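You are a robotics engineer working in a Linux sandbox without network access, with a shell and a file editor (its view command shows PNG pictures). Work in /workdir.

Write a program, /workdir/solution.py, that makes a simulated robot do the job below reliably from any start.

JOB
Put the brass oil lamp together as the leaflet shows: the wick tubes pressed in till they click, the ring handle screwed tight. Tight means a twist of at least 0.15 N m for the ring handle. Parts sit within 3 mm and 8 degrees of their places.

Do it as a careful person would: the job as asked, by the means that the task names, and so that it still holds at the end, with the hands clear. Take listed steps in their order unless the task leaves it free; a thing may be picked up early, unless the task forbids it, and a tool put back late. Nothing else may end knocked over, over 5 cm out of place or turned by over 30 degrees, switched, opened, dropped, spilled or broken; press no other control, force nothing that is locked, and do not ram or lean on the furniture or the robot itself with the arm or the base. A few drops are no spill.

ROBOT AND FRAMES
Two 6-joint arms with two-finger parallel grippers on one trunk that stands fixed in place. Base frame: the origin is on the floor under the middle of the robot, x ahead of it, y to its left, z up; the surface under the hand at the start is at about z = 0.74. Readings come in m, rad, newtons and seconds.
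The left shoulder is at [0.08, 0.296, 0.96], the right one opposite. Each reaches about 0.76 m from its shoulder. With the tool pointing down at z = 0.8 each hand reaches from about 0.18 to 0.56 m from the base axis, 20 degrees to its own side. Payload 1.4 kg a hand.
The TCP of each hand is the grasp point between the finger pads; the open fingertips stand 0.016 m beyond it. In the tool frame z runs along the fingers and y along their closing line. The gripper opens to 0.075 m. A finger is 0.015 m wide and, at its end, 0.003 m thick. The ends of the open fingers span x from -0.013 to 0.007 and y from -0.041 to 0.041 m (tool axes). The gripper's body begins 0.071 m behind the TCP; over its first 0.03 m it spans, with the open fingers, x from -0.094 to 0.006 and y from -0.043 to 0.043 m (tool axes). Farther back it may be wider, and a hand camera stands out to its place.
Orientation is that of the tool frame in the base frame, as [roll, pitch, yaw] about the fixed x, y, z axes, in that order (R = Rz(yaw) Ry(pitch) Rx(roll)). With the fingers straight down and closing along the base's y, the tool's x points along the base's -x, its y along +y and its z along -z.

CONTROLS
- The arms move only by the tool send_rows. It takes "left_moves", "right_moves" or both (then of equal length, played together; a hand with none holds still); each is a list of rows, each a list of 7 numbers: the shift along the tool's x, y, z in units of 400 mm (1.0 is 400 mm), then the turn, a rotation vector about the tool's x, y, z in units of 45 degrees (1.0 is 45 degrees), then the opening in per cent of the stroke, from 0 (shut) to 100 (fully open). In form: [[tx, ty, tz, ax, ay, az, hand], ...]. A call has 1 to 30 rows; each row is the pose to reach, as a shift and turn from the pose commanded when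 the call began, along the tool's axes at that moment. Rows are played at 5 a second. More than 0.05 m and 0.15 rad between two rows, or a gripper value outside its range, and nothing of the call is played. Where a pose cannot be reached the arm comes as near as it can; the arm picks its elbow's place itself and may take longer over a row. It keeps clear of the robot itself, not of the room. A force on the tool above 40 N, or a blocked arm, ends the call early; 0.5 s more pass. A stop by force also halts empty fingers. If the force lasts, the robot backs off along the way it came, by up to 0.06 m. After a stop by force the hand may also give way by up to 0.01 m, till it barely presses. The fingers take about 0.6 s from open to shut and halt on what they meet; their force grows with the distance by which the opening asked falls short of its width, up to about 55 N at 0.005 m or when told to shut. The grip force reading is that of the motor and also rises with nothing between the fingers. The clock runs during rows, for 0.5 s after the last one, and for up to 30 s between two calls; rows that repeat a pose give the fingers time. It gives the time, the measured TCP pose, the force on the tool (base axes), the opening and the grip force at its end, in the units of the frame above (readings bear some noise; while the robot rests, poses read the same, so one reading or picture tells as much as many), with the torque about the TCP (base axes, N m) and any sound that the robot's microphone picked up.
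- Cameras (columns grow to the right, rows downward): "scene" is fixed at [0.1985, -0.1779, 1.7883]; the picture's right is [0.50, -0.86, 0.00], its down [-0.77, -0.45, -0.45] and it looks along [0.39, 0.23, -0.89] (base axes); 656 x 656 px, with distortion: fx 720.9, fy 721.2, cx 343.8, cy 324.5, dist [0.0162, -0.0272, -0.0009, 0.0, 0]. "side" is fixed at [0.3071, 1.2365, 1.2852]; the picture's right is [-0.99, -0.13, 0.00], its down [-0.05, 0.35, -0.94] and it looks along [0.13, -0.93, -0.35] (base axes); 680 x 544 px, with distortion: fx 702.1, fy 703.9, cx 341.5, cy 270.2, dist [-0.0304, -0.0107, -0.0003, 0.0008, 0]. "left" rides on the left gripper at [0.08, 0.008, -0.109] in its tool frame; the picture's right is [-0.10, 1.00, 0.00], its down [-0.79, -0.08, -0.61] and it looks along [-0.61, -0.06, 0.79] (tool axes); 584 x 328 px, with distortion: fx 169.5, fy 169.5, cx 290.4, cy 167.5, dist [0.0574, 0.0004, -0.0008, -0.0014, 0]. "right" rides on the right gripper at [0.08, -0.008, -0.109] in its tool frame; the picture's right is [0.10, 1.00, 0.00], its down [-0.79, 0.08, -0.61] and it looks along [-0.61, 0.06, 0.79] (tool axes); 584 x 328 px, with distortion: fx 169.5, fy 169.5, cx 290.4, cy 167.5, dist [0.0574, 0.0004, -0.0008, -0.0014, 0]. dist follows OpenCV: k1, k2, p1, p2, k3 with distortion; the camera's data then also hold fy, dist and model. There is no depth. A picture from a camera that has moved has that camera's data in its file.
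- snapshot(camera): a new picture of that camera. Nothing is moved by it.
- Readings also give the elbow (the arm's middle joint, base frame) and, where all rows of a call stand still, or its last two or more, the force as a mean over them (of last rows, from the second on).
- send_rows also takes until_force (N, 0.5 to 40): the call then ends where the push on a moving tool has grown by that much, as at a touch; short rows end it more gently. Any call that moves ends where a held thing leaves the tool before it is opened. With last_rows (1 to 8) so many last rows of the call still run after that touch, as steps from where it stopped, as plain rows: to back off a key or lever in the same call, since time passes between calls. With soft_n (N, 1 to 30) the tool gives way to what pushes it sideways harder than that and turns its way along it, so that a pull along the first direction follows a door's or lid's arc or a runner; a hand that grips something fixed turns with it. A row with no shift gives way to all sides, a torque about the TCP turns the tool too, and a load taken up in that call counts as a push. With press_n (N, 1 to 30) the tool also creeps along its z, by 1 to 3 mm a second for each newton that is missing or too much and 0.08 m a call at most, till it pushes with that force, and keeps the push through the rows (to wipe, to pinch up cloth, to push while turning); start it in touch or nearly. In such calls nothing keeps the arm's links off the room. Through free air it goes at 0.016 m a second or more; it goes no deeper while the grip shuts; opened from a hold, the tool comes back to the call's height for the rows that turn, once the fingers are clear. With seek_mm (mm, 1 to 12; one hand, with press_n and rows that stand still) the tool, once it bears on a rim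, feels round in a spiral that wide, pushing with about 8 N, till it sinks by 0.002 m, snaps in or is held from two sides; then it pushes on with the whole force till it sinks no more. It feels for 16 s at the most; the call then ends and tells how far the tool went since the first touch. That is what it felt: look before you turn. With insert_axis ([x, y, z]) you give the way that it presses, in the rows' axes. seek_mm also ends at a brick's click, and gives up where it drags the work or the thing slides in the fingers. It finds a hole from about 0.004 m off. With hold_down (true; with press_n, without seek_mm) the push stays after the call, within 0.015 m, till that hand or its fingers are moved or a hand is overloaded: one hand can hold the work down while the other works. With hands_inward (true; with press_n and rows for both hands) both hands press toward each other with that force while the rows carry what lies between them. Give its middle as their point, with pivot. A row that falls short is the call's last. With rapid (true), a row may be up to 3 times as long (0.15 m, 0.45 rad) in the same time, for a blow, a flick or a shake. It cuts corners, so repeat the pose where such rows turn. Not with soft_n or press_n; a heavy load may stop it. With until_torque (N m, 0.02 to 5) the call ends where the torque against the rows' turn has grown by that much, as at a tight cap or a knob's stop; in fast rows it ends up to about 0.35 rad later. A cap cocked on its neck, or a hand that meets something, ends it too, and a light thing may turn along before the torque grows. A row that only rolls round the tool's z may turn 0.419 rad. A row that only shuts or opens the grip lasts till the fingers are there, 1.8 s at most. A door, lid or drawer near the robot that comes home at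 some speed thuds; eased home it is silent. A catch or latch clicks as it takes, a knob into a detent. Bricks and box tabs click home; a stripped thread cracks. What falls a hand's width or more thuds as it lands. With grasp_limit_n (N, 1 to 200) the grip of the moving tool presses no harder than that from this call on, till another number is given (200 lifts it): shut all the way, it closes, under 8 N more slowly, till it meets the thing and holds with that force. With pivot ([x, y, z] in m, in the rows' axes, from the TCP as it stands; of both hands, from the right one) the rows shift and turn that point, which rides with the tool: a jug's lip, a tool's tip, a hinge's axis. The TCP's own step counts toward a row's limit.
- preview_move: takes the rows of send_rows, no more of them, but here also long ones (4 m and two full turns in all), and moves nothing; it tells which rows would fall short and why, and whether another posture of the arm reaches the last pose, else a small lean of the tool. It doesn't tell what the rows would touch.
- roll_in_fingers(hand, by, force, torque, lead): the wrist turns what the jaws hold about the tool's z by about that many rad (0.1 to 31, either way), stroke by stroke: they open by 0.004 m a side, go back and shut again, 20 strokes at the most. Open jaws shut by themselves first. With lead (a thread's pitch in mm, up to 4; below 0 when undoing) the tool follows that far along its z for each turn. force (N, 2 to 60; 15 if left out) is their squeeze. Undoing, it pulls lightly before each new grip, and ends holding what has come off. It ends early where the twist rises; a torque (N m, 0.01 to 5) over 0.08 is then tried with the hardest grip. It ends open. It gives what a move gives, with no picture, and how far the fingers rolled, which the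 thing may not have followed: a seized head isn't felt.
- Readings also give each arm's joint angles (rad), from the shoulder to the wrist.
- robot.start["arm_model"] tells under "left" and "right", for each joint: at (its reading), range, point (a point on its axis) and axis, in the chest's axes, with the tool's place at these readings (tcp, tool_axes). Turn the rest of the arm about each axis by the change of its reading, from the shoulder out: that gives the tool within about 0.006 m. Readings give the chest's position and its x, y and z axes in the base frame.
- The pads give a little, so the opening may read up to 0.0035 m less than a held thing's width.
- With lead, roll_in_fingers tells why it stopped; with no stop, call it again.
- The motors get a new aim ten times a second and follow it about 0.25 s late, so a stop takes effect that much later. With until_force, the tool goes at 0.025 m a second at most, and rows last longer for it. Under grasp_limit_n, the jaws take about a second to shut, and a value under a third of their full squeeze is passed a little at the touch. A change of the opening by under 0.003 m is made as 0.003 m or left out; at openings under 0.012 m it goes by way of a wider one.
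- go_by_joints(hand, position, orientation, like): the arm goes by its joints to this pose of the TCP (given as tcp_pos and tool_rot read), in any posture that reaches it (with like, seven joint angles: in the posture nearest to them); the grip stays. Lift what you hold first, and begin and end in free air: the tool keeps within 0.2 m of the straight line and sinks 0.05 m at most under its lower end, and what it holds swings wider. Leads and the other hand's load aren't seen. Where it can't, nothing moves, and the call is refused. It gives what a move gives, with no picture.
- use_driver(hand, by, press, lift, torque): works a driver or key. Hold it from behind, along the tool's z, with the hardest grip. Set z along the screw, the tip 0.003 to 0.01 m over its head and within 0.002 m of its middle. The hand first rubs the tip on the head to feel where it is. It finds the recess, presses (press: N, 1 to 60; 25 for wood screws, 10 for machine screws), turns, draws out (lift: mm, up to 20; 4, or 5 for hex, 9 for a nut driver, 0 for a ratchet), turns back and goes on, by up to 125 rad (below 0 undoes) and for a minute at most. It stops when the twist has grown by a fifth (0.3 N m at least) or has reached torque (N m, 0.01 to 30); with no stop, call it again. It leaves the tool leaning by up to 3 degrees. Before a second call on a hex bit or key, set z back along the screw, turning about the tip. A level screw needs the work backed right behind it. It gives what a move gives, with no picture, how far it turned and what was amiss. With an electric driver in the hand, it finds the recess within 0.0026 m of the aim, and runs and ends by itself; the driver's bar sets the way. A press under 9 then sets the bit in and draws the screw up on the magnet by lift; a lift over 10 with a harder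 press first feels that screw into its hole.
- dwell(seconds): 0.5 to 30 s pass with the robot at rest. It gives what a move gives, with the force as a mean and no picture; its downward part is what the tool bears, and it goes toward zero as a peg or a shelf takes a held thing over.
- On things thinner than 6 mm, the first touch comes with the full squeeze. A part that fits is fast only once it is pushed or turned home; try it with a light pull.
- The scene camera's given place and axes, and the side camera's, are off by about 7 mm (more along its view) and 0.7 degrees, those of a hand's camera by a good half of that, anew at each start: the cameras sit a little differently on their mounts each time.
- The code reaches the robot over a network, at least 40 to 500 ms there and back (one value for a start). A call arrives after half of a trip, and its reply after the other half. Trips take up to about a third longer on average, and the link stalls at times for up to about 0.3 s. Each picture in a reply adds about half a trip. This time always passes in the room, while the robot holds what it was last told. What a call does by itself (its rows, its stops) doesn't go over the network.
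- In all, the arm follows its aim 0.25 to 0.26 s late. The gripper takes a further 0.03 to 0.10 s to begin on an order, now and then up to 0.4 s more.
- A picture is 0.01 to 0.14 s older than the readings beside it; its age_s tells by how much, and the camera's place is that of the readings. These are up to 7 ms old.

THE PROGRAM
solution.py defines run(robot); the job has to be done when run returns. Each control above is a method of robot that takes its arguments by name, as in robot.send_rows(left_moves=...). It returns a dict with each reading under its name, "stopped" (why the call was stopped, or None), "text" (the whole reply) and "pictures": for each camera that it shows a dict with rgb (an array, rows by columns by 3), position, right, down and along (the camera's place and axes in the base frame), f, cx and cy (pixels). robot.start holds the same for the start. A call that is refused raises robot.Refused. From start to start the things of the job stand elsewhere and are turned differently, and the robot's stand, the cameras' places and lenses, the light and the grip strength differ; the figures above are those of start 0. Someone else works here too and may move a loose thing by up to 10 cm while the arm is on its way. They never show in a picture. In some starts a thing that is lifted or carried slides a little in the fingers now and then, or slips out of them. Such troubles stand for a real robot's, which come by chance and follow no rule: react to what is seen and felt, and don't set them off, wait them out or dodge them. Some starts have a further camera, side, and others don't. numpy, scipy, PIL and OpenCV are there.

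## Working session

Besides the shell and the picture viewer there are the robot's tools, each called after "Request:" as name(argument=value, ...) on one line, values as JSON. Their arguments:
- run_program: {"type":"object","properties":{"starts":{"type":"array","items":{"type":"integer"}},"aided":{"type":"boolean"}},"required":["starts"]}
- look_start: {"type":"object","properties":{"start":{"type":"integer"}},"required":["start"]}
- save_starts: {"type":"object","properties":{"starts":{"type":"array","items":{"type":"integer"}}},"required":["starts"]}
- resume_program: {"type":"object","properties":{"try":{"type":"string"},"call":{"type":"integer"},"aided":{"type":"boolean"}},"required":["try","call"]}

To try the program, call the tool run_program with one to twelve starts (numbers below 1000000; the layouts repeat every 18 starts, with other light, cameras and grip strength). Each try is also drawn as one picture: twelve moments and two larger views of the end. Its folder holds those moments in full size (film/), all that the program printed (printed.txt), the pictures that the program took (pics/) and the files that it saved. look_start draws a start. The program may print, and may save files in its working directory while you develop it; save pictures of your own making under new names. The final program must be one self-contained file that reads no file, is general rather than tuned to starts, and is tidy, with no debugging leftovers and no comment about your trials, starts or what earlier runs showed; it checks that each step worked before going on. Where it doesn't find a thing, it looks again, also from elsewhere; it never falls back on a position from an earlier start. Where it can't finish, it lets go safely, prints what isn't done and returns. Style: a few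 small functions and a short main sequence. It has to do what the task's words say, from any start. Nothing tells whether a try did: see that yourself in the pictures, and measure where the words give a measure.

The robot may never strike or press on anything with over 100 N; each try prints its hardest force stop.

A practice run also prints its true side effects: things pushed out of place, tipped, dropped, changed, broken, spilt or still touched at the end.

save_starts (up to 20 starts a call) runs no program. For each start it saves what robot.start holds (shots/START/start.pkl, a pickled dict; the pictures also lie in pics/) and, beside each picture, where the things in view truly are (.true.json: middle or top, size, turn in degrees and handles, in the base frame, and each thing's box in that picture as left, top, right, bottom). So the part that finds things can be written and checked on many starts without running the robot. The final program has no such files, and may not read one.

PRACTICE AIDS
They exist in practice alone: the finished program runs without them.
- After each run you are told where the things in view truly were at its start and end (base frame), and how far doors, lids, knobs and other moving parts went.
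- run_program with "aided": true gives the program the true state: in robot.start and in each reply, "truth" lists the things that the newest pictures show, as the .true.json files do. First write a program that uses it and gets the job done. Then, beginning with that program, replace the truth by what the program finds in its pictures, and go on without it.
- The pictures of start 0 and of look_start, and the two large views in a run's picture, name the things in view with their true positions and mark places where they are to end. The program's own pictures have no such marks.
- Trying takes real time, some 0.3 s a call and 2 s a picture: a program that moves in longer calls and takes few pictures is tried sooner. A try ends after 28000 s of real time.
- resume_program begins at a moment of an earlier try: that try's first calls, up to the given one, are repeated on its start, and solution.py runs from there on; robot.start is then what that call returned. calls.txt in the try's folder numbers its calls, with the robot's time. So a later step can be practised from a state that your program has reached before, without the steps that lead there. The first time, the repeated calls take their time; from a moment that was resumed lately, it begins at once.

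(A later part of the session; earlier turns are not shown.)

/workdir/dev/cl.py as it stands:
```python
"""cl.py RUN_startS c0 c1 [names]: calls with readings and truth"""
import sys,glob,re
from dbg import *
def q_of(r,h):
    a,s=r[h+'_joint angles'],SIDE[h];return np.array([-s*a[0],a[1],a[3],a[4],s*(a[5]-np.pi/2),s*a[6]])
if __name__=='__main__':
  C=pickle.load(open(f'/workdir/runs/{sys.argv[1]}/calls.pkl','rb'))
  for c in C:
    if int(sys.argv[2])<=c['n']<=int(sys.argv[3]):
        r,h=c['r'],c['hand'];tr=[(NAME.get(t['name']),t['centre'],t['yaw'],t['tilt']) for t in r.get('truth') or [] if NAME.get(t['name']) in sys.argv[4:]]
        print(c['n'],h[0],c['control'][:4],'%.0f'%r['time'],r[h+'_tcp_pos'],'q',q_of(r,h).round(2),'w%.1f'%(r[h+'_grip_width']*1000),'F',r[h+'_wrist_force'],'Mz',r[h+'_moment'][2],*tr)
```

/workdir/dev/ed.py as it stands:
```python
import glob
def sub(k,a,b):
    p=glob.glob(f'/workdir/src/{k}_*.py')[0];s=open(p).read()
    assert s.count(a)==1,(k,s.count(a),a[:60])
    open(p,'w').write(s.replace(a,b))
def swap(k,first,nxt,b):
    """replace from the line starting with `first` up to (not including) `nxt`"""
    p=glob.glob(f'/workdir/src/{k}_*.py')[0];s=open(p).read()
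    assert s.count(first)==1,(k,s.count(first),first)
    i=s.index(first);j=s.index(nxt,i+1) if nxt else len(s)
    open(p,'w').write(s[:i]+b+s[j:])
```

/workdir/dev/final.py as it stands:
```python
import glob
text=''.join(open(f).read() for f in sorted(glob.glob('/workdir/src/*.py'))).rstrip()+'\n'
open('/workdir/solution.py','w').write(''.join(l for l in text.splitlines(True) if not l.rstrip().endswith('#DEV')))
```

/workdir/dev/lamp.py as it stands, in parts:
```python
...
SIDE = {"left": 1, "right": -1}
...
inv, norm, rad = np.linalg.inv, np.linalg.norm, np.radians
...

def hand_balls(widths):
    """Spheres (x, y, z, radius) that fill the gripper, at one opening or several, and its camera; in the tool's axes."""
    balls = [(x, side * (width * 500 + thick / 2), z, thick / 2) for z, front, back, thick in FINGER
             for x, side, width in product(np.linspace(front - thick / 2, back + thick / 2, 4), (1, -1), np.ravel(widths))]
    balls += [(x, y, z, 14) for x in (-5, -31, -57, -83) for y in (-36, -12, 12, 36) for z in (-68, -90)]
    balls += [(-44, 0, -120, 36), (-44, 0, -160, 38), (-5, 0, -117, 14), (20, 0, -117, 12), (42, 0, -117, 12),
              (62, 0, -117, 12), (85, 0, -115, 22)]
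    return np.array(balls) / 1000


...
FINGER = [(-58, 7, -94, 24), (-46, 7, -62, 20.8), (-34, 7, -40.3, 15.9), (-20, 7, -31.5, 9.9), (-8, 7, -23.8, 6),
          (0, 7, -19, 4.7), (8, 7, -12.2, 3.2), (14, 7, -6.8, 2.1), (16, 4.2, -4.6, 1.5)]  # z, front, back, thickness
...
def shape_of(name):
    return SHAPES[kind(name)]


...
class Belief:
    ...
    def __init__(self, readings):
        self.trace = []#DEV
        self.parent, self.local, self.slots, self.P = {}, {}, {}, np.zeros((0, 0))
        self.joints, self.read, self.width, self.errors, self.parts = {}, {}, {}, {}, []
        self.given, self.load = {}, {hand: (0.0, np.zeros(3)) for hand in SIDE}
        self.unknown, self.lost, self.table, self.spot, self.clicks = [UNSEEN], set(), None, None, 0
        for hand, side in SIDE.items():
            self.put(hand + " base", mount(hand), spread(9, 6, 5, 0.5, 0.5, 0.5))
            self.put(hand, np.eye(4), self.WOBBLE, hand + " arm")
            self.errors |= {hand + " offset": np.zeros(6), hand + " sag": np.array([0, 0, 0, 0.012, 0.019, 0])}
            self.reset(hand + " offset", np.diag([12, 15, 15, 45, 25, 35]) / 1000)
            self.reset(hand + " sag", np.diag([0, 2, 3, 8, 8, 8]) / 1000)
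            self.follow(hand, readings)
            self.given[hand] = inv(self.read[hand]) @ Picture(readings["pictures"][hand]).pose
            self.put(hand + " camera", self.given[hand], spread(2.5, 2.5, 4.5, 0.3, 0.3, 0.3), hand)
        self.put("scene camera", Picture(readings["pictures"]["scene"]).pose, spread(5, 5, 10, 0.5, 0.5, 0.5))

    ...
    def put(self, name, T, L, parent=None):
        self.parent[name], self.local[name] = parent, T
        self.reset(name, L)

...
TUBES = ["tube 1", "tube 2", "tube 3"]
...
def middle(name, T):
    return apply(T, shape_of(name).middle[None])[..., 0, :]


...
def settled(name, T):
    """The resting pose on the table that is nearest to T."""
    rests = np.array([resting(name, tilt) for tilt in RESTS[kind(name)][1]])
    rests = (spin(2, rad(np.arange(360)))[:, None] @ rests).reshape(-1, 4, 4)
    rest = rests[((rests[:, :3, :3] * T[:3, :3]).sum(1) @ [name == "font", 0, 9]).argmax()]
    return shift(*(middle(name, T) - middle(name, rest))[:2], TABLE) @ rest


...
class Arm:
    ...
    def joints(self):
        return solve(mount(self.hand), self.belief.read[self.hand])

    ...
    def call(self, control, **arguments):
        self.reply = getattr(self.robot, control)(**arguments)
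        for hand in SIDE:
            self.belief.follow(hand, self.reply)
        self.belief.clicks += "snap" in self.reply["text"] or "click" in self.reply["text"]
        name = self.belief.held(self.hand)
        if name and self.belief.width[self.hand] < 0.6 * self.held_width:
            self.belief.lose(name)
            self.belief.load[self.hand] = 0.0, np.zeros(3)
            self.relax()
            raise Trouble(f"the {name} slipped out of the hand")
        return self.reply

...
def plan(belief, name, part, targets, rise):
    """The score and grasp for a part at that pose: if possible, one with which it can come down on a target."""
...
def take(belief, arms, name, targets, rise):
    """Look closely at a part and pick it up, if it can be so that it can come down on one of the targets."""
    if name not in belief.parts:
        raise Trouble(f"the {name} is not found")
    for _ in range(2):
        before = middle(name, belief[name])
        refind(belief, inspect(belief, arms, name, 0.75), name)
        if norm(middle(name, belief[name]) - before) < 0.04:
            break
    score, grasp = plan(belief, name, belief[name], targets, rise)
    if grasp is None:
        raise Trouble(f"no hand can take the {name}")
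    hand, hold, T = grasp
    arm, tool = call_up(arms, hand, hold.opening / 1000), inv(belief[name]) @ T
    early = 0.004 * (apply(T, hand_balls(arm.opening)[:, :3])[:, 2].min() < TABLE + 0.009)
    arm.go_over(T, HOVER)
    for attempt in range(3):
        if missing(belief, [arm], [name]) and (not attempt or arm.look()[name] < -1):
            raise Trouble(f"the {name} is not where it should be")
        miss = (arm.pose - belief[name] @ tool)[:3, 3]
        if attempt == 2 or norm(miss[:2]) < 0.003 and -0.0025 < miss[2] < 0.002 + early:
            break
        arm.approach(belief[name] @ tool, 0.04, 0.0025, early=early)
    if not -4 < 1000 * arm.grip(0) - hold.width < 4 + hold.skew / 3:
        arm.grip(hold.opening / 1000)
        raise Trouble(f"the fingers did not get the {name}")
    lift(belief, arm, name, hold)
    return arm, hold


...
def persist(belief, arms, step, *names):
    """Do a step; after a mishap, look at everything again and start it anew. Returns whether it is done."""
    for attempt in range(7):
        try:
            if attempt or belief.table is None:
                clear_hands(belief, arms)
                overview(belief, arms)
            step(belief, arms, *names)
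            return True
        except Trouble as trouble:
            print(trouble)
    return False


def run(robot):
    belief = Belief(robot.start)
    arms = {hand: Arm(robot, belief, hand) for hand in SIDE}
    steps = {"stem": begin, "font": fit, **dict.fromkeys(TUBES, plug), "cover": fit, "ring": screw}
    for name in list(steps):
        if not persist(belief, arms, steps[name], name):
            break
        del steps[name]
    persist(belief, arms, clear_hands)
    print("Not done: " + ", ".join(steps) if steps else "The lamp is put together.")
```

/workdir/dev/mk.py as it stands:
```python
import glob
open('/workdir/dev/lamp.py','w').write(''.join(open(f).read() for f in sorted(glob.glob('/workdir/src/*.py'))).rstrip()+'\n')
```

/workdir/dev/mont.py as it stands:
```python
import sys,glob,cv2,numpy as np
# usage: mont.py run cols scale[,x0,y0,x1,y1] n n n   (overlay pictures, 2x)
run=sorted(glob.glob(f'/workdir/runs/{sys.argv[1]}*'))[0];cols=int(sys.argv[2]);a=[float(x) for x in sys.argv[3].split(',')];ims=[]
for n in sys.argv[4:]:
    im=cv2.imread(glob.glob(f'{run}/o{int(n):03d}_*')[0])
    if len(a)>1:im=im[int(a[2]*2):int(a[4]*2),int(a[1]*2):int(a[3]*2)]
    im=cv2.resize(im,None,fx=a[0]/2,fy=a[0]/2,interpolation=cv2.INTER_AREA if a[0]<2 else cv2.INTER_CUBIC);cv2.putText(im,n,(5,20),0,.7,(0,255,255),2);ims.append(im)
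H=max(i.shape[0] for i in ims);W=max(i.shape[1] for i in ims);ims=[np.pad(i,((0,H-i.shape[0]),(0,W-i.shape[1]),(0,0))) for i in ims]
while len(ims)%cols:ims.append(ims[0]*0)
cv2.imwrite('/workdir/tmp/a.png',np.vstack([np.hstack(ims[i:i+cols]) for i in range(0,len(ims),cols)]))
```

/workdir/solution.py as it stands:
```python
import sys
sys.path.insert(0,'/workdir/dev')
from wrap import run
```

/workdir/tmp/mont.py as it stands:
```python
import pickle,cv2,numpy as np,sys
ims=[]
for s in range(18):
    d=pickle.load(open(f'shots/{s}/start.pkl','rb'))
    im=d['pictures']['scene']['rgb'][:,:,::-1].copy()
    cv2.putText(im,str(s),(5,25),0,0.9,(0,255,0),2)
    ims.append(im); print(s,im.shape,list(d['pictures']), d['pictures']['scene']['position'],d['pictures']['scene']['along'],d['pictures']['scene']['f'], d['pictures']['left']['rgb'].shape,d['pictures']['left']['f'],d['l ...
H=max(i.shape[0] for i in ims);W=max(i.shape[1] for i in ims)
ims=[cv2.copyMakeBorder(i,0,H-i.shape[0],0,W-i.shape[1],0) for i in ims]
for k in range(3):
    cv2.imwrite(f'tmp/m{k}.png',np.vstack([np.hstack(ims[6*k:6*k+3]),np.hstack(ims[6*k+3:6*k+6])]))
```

```bash
cd /workdir/dev; python cl.py 039_start129 196 207 tube | cut -c1-300; python mont.py 039_start129 2 1.3 68 69 72 73; python cl.py 039_start125 62 69 | cut -c1-140; grep -c "would meet" ../runs/03[4-9]*/pics.txt | grep -v ":0"
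```

```text
196 r send 386 [0.3819, 0.0859, 0.947] q [ 0.6   0.57  2.18 -1.25  0.97  0.04] w16.8 F [3.6, 1.7, -1.7] Mz 0.01 ('tube', [0.39, 0.087, 0.932], -98.0, 1) ('tube', [0.619, 0.11, 0.749], -40.0, 90) ('tube', [0.29, 0.125, 0.899], 83.0, 0)
197 r send 387 [0.3817, 0.0859, 0.9467] q [ 0.6   0.57  2.18 -1.25  0.97  0.04] w16.8 F [2.3, 0.9, -1.4] Mz -0.02 ('tube', [0.39, 0.087, 0.932], -98.0, 1) ('tube', [0.619, 0.11, 0.749], -40.0, 90) ('tube', [0.29, 0.125, 0.899], 83.0, 0)
198 l send 391 [0.3697, 0.1605, 0.8997] q [-0.37 -0.22  2.61 -0.05  0.14  1.25] w0.0 F [-2.8, 0.8, -0.6] Mz 0.0 ('tube', [0.39, 0.087, 0.932], -98.0, 1) ('tube', [0.619, 0.11, 0.749], -40.0, 90) ('tube', [0.29, 0.125, 0.899], 83.0, 0)
201 r send 395 [0.3775, 0.0871, 0.9294] q [ 0.61  0.64  2.2  -1.35  0.96  0.03] w16.8 F [-0.3, -1.1, 1.4] Mz 0.03 ('tube', [0.386, 0.088, 0.916], -98.0, 1) ('tube', [0.619, 0.11, 0.749], -40.0, 90) ('tube', [0.29, 0.125, 0.899], 83.0, 0)
202 r send 398 [0.3805, 0.0862, 0.9332] q [ 0.6   0.63  2.18 -1.34  0.98  0.03] w16.8 F [-0.1, -0.2, 0.4] Mz -0.01 ('tube', [0.389, 0.087, 0.92], -98.0, 1) ('tube', [0.619, 0.11, 0.749], -40.0, 90) ('tube', [0.29, 0.125, 0.899], 83.0, 0)
203 r send 400 [0.379, 0.0864, 0.9317] q [ 0.61  0.63  2.19 -1.34  0.97  0.04] w16.8 F [0.6, -0.1, 1.2] Mz 0.02 ('tube', [0.387, 0.087, 0.918], -98.0, 1) ('tube', [0.619, 0.11, 0.749], -40.0, 90) ('tube', [0.29, 0.125, 0.899], 83.0, 0)
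63 r send 117 [0.3764, -0.1045, 0.8825] q [ 0.64  0.54  1.52  1.02 -0.1   0.31] w29.2 F [-0.4, -0.5, -2.0] Mz -0.06
64 r send 123 [0.3208, 0.0272, 1.0414] q [ 1.16  0.36  1.3   1.33 -0.43  1.79] w29.2 F [-1.0, -1.8, -2.5] Mz 0.0
65 l send 127 [0.381, 0.0157, 0.894] q [-0.39  0.87  1.24  1.11 -0.99 -0.02] w0.0 F [-6.5, 1.1, 0.4] Mz -0.01
68 r send 130 [0.3207, 0.0276, 1.0416] q [ 1.16  0.36  1.3   1.33 -0.43  1.79] w29.2 F [0.5, -1.3, -2.8] Mz 0.0
69 r go_b 131 [0.3214, 0.028, 1.042] q [ 1.16  0.36  1.3   1.32 -0.43  1.79] w29.2 F [0.8, 2.2, 0.0] Mz -0.02
../runs/034_start14/pics.txt:1
../runs/037_start106/pics.txt:1
../runs/039_start125/pics.txt:1
```

View /workdir/tmp/a.png

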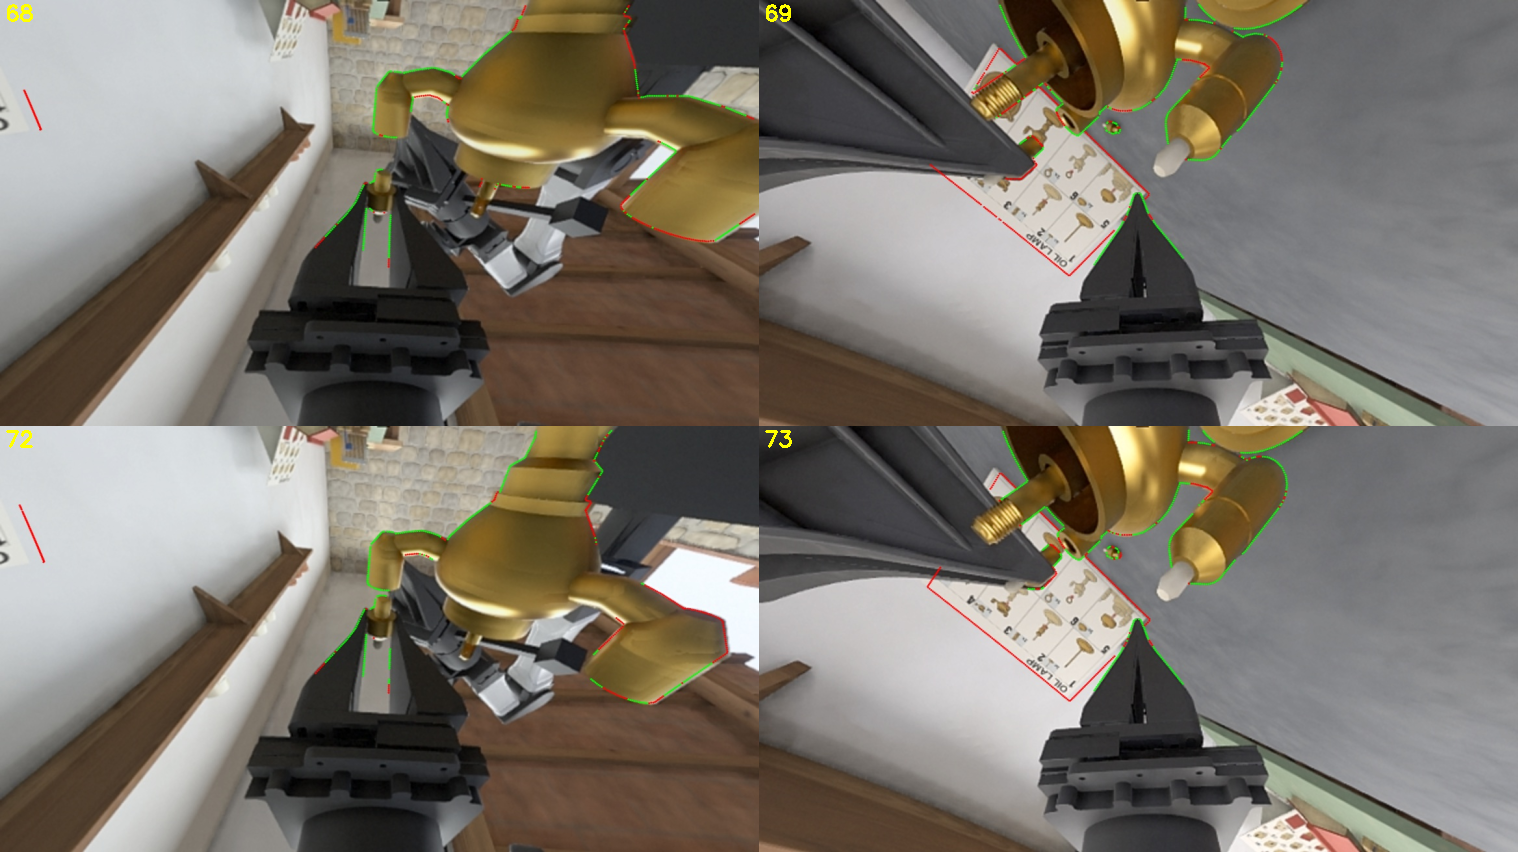

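```bash
cd /workdir; cp -r src tmp/src_039; cat src/2_vision.py; awk 'length>120 && !/#DEV/{print FILENAME": "FNR": "$0}' src/*.py; which pyflakes flake8 pylint ruff; python -m pyflakes --version
```

```text
# ---------------------------------------------------------------- matching outlines to a picture

class Picture:
    FINE = 3  # masks have this many cells for each pixel

    def __init__(self, data):
        self.data, rgb = data, data["rgb"].astype(np.float32)
        self.size = np.array(rgb.shape[1::-1])
        self.pose = pose(np.array([data["right"], data["down"], data["along"]]).T, data["position"])
        few = rgb[::3, ::3].reshape(-1, 3)
        level = few.mean(1)
        grey = (np.ptp(few, axis=1) < 0.3 * level + 4) & (level > 30) & (level < 240)
        cast = np.median(few[grey] / level[grey, None], 0) if grey.any() else np.ones(3, np.float32)
        self.rgb = np.where(rgb.min(2, keepdims=True) > 250, rgb, rgb / cast)
        r, g, b = cv2.split(cv2.GaussianBlur(self.rgb, (0, 0), 0.5))
        self.colour = (0.6 * r + 0.4 * g - b) / (np.minimum(r, 200) + 12)
        hue = np.clip(((g - b) / (abs(r - b) + 1) - 0.3) / 0.15, 0, 1) * np.clip((r - g + 14) / 8, 0, 1)
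        self.brass = np.clip((self.colour - 0.14) / 0.24, 0, 1) * np.maximum(hue, np.clip(self.colour * 10 - 5, 0, 1))
        self.light = (r + g + b) / 3
        self.layers = np.dstack([self.rgb @ np.float32([0.6, 0.4, -1]), self.rgb.mean(2), self.brass])

    def paper(self):
        """Where there is something light that is printed on."""
        light = ((self.light > 1.45 * np.percentile(self.light, 35)) & (self.colour < 0.2)).astype(np.float32)
        sheet = cv2.morphologyEx(light, cv2.MORPH_CLOSE, disc(30))
        return sheet * np.clip(cv2.blur((sheet - light) * self.brass, (121, 121)) * 50, 0, 1)

    def glare(self, size):
        """Where brass mirrors a lamp: white patches beside it, of that radius at least."""
        white = cv2.morphologyEx((self.light > 225).astype(np.uint8), cv2.MORPH_CLOSE, disc(size))
        return cv2.morphologyEx(white, cv2.MORPH_OPEN, disc(size)) * cv2.dilate(self.brass, disc(4 * size)) > 0.7

    def coarse(self, mask, margin=0):
        """A fine mask as one of pixels, grown by a margin."""
        share = cv2.resize(mask * 255, tuple(self.size), interpolation=cv2.INTER_AREA)
        return cv2.dilate(share, disc(margin)) > 127

    def erase(self, where, brass=0):
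        self.layers[..., 2] = self.brass = np.where(where, brass, self.brass).astype(np.float32)

    def discount(self, board):
        """Where the wooden board is, only what is yellower than its wood counts as brass."""
        inside = self.coarse(board)
        if inside.sum() > 50:
            wood = min(np.percentile(self.colour[inside], 40), 0.45)
            self.erase(self.coarse(board, 4), self.brass * np.clip((self.colour - wood - 0.04) / 0.12, 0, 1))

    def pixels(self, Y):
        """Where points given in the camera's axes show."""
        d = self.data
        x, y = (np.clip(Y[..., k] / np.maximum(Y[..., 2], 1e-3), -3, 3) for k in (0, 1))
        r2 = np.minimum(x * x + y * y, (self.size[0] / d["f"]) ** 2 * 0.36)
        k1, k2, p1, p2 = d["dist"][:4]
        g = 1 + k1 * r2 + k2 * r2 * r2
        return np.stack([d["f"] * (x * g + 2 * p1 * x * y + p2 * (r2 + 2 * x * x)) + d["cx"],
                         d["fy"] * (y * g + p1 * (r2 + 2 * y * y) + 2 * p2 * x * y) + d["cy"]], -1)

    def flow(self, A, X):
        """How the pixels of a body's points move with each of its six small motions."""
        Y = apply(A, X)
        J = np.stack([(self.pixels(Y + 1e-5 * e) - self.pixels(Y)) * 1e5 for e in A[:3, :3].T], -1)
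        return np.concatenate([J, np.cross(X[:, None], J)], -1)

    def blank(self):
        return np.zeros(self.size[::-1] * self.FINE, np.uint8)

    def draw(self, mask, shape, A):
        Y = apply(A, shape.points)
        U = np.round(((self.pixels(Y) + 0.5) * self.FINE - 0.5) * 8).astype(np.int32)
        for band in shape.bands:
            ahead = band[Y[band, 2] > 0.02]
            if len(ahead) > 2:
                cv2.fillConvexPoly(mask, cv2.convexHull(U[ahead]), 1, 8, 3)
        return mask

    def draw_balls(self, mask, Y, radii):
        t = np.arange(12) * np.pi / 6
        for centre, radius in zip(Y, radii):
            if centre[2] > radius + 0.01:
                rim = centre + radius * np.c_[np.cos(t), np.sin(t), 0 * t] @ np.linalg.svd([centre])[2][::-1]
                cv2.fillConvexPoly(mask, (self.pixels(rim) * self.FINE).astype(np.int32), 1)

    def outline(self, shape, A, hidden):
        """Points of the shape's outline that `hidden` leaves free: place, pixel, normal, stuff."""
        facing = shape.normals @ inv(A)[:3, 3] - shape.offsets
        k = np.flatnonzero(facing[shape.faces[:, 0]] * facing[shape.faces[:, 1]] < 0)
        ends = apply(A, shape.points[shape.edges[k]])
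        along = np.diff(self.pixels(ends), axis=1)[:, 0]
        count = (norm(along, axis=1) / 1.5 + k * 0.618 % 1).astype(int) * (ends[..., 2].min(1) > 0.05)
        i = np.repeat(np.arange(len(k)), count)
        t = ((np.arange(len(i)) - (np.cumsum(count) - count)[i] + 0.5) / count[i])[:, None]
        X = shape.points[shape.edges[k[i], 0]] * (1 - t) + shape.points[shape.edges[k[i], 1]] * t
        u, n = self.pixels(apply(A, X)), along[i, ::-1] * [1, -1] / norm(along[i], axis=1)[:, None]
        outward = self.pixels(apply(A, X + 1e-4 * shape.normals[shape.faces[k[i]]].sum(1))) - u
        n *= np.sign((outward * n).sum(1))[:, None]
        free, own = ((u > 3) & (u < self.size - 4)).all(1), self.draw(self.blank(), shape, A)
        for mask, step in (own, 0.9), (own, 2.2), (hidden, -1), (hidden, 0.9), (hidden, 2.2):
            cell = np.clip(((u + n * step + 0.5) * self.FINE).astype(int), 0, self.size * self.FINE - 1)
            free &= mask[cell[:, 1], cell[:, 0]] == 0
        kinds = shape.kinds[k[i]]
        free &= (kinds == BRASS) | (kinds == DARK) & (X[:, 2] > np.where(X[:, 0] > 0, -0.045, -0.03))
        return X[free], u[free], n[free], kinds[free]

    def likeness(self, shape, A, hidden):
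        """How much more brass there is within a shape than round it, and how light its white parts are."""
        own, seen = self.draw(self.blank(), shape, A), ~self.coarse(hidden)
        inside, around = self.coarse(own) & seen, self.coarse(own, 4) & ~self.coarse(own, 1) & seen
        if inside.sum() < max(20, 0.04 * own.sum()) or not around.any():
            return 0.0
        bonus = 0.0
        if WHITE in shape.kinds:
            inside &= ~self.coarse(self.draw(self.blank(), Shape(WICK), A))
            u = self.pixels(apply(A, np.array([[[0, 0, 0.032], [0, 0, 0.034]]])))
            bonus = np.clip(sample(self.light, u).max() / np.median(self.light[around]) - 1, 0, 0.4) / 2 - 0.15
            bonus -= 0.2 * sample(self.brass, u).min()
        return self.brass[inside].sum() / (inside.sum() + 1) - self.brass[around].mean() + bonus

    def edges(self, u, n, kinds, reach):
        """How far out along each normal an edge of that stuff lies, and whether one was found."""
        s = np.arange(-reach - 2.5, reach + 2.6, 0.5)
        yellow, light, brass = np.moveaxis(sample(self.layers, u[:, None] + n[:, None] * s[:, None]), -1, 0)
        steps = np.stack([yellow[:, :-2] - yellow[:, 2:], 0.7 * (light[:, :-2] - light[:, 2:])], -1)
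        kinds, s = kinds[:, None], s[5:-5]
        strength = np.hypot(np.maximum(steps[..., 0], 0) * (kinds != DARK), steps[..., 1])
        mid, fall = strength[:, 4:-4], steps[:, 4:-4, 1]
        inner, outer = np.maximum(brass[:, 1:-9], brass[:, 3:-7]), np.minimum(brass[:, 9:-1], brass[:, 10:])
        bright = (light[:, 3:-7] > 1.3 * light[:, 9:-1]) & (fall > 10)
        shiny = 0.5 * bright * (outer < 0.2) * (light[:, 3:-7] > 200)
        fitting = np.where(kinds == DARK, (fall < -2) * (inner < 0.5) * 50 / (light[:, 2:-8] + 20),
                           np.maximum(np.clip((inner - outer - 0.35) / 0.4, 0, 1), shiny))
        peak = (mid >= strength[:, 3:-5]) & (mid > strength[:, 5:-3]) & (mid > np.where(kinds == DARK, 2, 4))
        score = peak * fitting * mid ** 0.3 * np.exp(-0.5 * (s / reach) ** 2)
        best, rows = score.argmax(1), np.arange(len(u))
        near = steps[rows[:, None], best[:, None] + np.arange(1, 8)]
        weight = (near * near[:, 3:4]).sum(2)
        weight = np.maximum(weight - 0.35 * weight[:, 3:4], 0)
        return s[best] + weight @ np.arange(-1.5, 2, 0.5) / (weight.sum(1) + 1e-9), score[rows, best] > 0

    def search(self, u, n, J):
        """Random search for the deviation (in standard units) that lays an outline round brass."""
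        mean, spread = np.zeros(6), np.eye(6) * 1.7
        for tries in (3000, 800, 600, 600, 400, 400, 400):
            x = RNG.multivariate_normal(mean, spread, tries)
            blur = float(np.clip(np.sqrt(np.einsum("pam,mn,pan->p", J, spread, J).mean()) / 6, 0.6, 3))
            brass, U = cv2.GaussianBlur(self.brass, (0, 0), blur), u + np.tensordot(x, J, (1, 2))
            score = (sample(brass, U - n * (blur + 0.7)) - sample(brass, U + n * (blur + 0.7))).mean(1)
            top = x[np.argsort(0.004 * (x * x).sum(1) - score)[:30]]
            mean = top[:10].mean(0)
            spread = (top - mean).T @ (top - mean) / 26 + 0.14 * spread
        return mean

    def match(self, shape, A, L, hidden):
        """Fit a shape expected at A @ motion(L @ z), z being standard normal. Returns z, the information
        about it, the share of the outline that lies on edges and the number of its points in view."""
        z, bias, information, share = np.zeros(6), 0.0, np.zeros((6, 6)), 0.0
        for reach in (None, 3, 2, 1.5, 1.5):
            B = A @ motion(L @ z)
            X, u, n, kinds = self.outline(shape, B, hidden)
            if len(u) < 14:
                return z, 0 * information, 0.0, 0
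            J = self.flow(B, X) @ L
            if reach is None:
                some = RNG.permutation(np.flatnonzero(kinds == BRASS))[:120]
                if len(some) > 8 and np.sqrt((J ** 2).sum((1, 2)).mean()) > 1.2:
                    z = self.search(u[some], n[some], J[some])
                continue
            d, found = self.edges(u, n, kinds, reach)
            H, step = np.c_[np.einsum("pa,pam->pm", n, J), np.full(len(u), 0.15)], np.zeros(7)
            for _ in range(5):
                miss = d - 0.15 * bias - H @ step
                w = found / (1 + (miss / (0.3 * reach)) ** 2) / (0.35 + len(u) / 300)
                S = H.T @ (H * w[:, None])
                step = np.linalg.solve(S + np.eye(7), H.T @ (w * (d - 0.15 * bias)) - np.r_[z, bias])
            z, bias, share = z + step[:6], bias + step[6], (found & (abs(miss) < 0.8)).mean()
            information = S[:6, :6] - np.outer(S[6, :6], S[6, :6]) / (S[6, 6] + 1)
        return z, information, share, len(u)


def disc(radius):
    return cv2.getStructuringElement(cv2.MORPH_ELLIPSE, (2 * round(radius) + 1,) * 2)


def lookup(image, U):
    cell = np.clip(U + 0.5, 0, np.array(image.shape[::-1]) - 1).astype(int)
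    return image[cell[..., 1], cell[..., 0]]


def sample(image, U):
    return cv2.remap(image, U.astype(np.float32), None, cv2.INTER_LINEAR, borderMode=cv2.BORDER_REPLICATE)


src/1_shapes.py: 95:     """Spheres (x, y, z, radius) that fill the gripper, at one opening or several, and its camera; in the tool's axes."""
src/1_shapes.py: 97:              for x, side, width in product(np.linspace(front - thick / 2, back + thick / 2, 4), (1, -1), np.ravel(widths))]
src/4_finding.py: 101:             score, T = score - 4 * ((U - settled(name, U))[2] @ [*shape_of(name).middle, 1] + abs(U - T)[2, 3] - 0.01), U
src/6_plan.py: 43:         cost = 0.05 / room + 0.002 / np.clip(free + 0.002, 0.002, 0.02) + 0.02 * norm(q[:, 2] - belief.joints[hand], axis=1)which: no pyflakes in (/usr/local/sbin:/usr/local/bin:/usr/sbin:/usr/bin:/sbin:/bin)
which: no flake8 in (/usr/local/sbin:/usr/local/bin:/usr/sbin:/usr/bin:/sbin:/bin)
which: no pylint in (/usr/local/sbin:/usr/local/bin:/usr/sbin:/usr/bin:/sbin:/bin)
which: no ruff in (/usr/local/sbin:/usr/local/bin:/usr/sbin:/usr/bin:/sbin:/bin)
python3.13: No module named pyflakes
```

```bash
cd /workdir/dev; cat > e.py <<'E'
from ed import *
swap(1,'def hand_balls(','    balls += [(x, y, z, 14)','''def hand_balls(widths):
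    """Spheres (x, y, z, radius) in the tool's axes that fill the camera and the gripper, at one opening or several."""
    balls = [(x, side * (width * 500 + thick / 2), z, thick / 2)
             for (z, front, back, thick), side, width in product(FINGER, (1, -1), np.ravel(widths))
             for x in np.linspace(front - thick / 2, back + thick / 2, 4)]
''')
sub(4,'''            score, T = score - 4 * ((U - settled(name, U))[2] @ [*shape_of(name).middle, 1] + abs(U - T)[2, 3] - 0.01), U
''','''            height = middle(name, U)[2] - middle(name, settled(name, U))[2]
            score, T = score - 4 * (height + abs(U - T)[2, 3] - 0.01), U
''')
sub(6,'''        cost = 0.05 / room + 0.002 / np.clip(free + 0.002, 0.002, 0.02) + 0.02 * norm(q[:, 2] - belief.joints[hand], axis=1)
        score[fit] = np.where(free > 0, -cost, -np.inf)
''','''        cost = 0.05 / room + 0.002 / np.clip(free + 0.002, 0.002, 0.02)
        score[fit] = np.where(free > 0, -cost - 0.02 * norm(q[:, 2] - belief.joints[hand], axis=1), -np.inf)
''')
sub(7,'''    score, grasp = plan(belief, name, belief[name], targets, rise)
''','''    grasp = plan(belief, name, belief[name], targets, rise)[1]
''')
sub(7,'''        except Trouble as trouble:
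            print(trouble)
''','''        except Exception as trouble:  # also a refused call, or a calculation without a result
            if not isinstance(trouble, Trouble): import traceback; traceback.print_exc()#DEV
            print(trouble)
''')
swap(7,'''    steps = {"stem": begin''',None,'''    steps = [(begin, "stem"), (fit, "font"), *((plug, tube) for tube in TUBES), (fit, "cover"), (screw, "ring")]
    while steps and persist(belief, arms, *steps[0]):
        del steps[0]
    undone = [name for _, name in steps]
    if not persist(belief, arms, clear_hands):
        undone.append("hands clear")
    print("Not done: " + ", ".join(undone) if undone else "The lamp is put together.")
''')
E
python e.py && python mk.py && python final.py; cd ..; awk 'length>120{print FNR": "$0}' solution.py; wc -l solution.py; grep -n "open(\|DEV\|trace\|pics" solution.py; python - <<'E'
import ast,re
src=open('/workdir/solution.py').read();t=ast.parse(src)
names=[n.name for n in ast.walk(t) if isinstance(n,(ast.FunctionDef,ast.ClassDef))]+[x.id for n in t.body if isinstance(n,ast.Assign) for tg in n.targets for x in ast.walk(tg) if isinstance(x,ast.Name)]
print([n for n in names if len(re.findall(r'\b'+n+r'\b',src))<2])
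for f in ast.walk(t):
    if isinstance(f,ast.FunctionDef):
        st={x.id for x in ast.walk(f) if isinstance(x,ast.Name) and isinstance(x.ctx,ast.Store)}|{a.arg for a in f.args.args}
        ld={x.id for x in ast.walk(f) if isinstance(x,ast.Name) and isinstance(x.ctx,ast.Load)}
        if st-ld-{'_','self'}:print(f.name,st-ld)
print(sorted([(f.end_lineno-f.lineno,f.name) for f in ast.walk(t) if isinstance(f,ast.FunctionDef)])[-6:])
E
grep -n "#" solution.py | cut -c1-150 | grep -v "# -----"
```

```text
1655 solution.py
['run', '__getitem__']
__init__ {'side'}
[(21, 'plug'), (23, 'guesses'), (24, 'match'), (24, 'overview'), (27, 'take'), (30, 'route')]
240:          (0, 7, -19, 4.7), (8, 7, -12.2, 3.2), (14, 7, -6.8, 2.1), (16, 4.2, -4.6, 1.5)]  # z, front, back, thickness
241:KEEP_OUT = [block(shift(0, 0, 0.77), 0.18, 0.45, 0.1), drum(75, 800, 2000, shift(-0.05, 0, 0)),  # platform, pole
242:            *(block(shift(0.5, side, TABLE), 0.8, 0.3, 0.2) for side in (1, -1))]  # the table's far ends
243:UNSEEN = block(shift(0.6, 0, TABLE + 0.1), 0.42, 0.8, 0.1)  # where parts may be till they are found
246:FACE = spin(0, rad(-30)) @ shift(0, 0, 0.153)  # of the leaflet, from the middle of its front edge
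280:    FINE = 3  # masks have this many cells for each pixel
664:        least = np.minimum(least, (inv(frames[0]) @ frames[4])[..., 0, 3] - 0.09)  # the wrist keeps off the first axis
677:RESTS = {  # the size of a thing's details (mm), and how it can rest, the usual way first: the tilt of its axis and
678:    "leaflet": (15, {0: 360}),  # the turn after which it then looks the same (degrees)
690:ANCHOR = np.array([[0, 0, 0.01]])  # a point that lies within each part
905:    STIFFNESS = np.array([80, 80, 80, 10, 10, 10])  # N m for each radian that a joint trails its command
906:    SLACK = np.array([5, 13, 7, 7, 7, 7]) / 1000  # how far friction lets each joint trail its command
911:        self.trim, self.pull = np.zeros((2, 6))  # added to the joints' commands: as learnt, and against friction
980:        if heavy:  # rows count the sag under a heavy load as a blocked arm
1083:# Where on its axis a part is held and how thick it is there, the openings for taking and for letting go, the depths
1084:# in the pads (all mm); the leans of the tool from the axis, the best lean, and how far askew the fingers close on a
1085:# lying part (degrees). A hold that is askew only serves to bring the part nearer.
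1091:HOLDS = {  # the later ones serve where the earlier ones don't
1105:           "ring": (0.1, 25)}  # kg, and mm up the axis
1121:        room = (leeway(q) * np.cos(q[..., 4])).min(1)  # a wrist that is bent aside needs more room for each turn
1305:            break  # a loose part that isn't near may be anywhere
1404:Seat = namedtuple("Seat", "parent pose depth")  # on what and where a part sits, and how far it slides down to there
1406:SEATS = {"stem": 0.035, "font": 0.105, "cover": 0.161, "ring": 0.191}  # heights on the foot; the ring's before screwing
1641:        except Exception as trouble:  # also a refused call, or a calculation without a result
```

```bash
cd /workdir/dev; cat > e.py <<'E'
from ed import *
sub(3,"        for hand, side in SIDE.items():\n            self.put(hand + \" base\"","        for hand in SIDE:\n            self.put(hand + \" base\"")
E
python e.py && python mk.py && python final.py; cd ..; python -c "import solution"; cp solution.py tmp/solution_040.py
```

```text
(no output)
```

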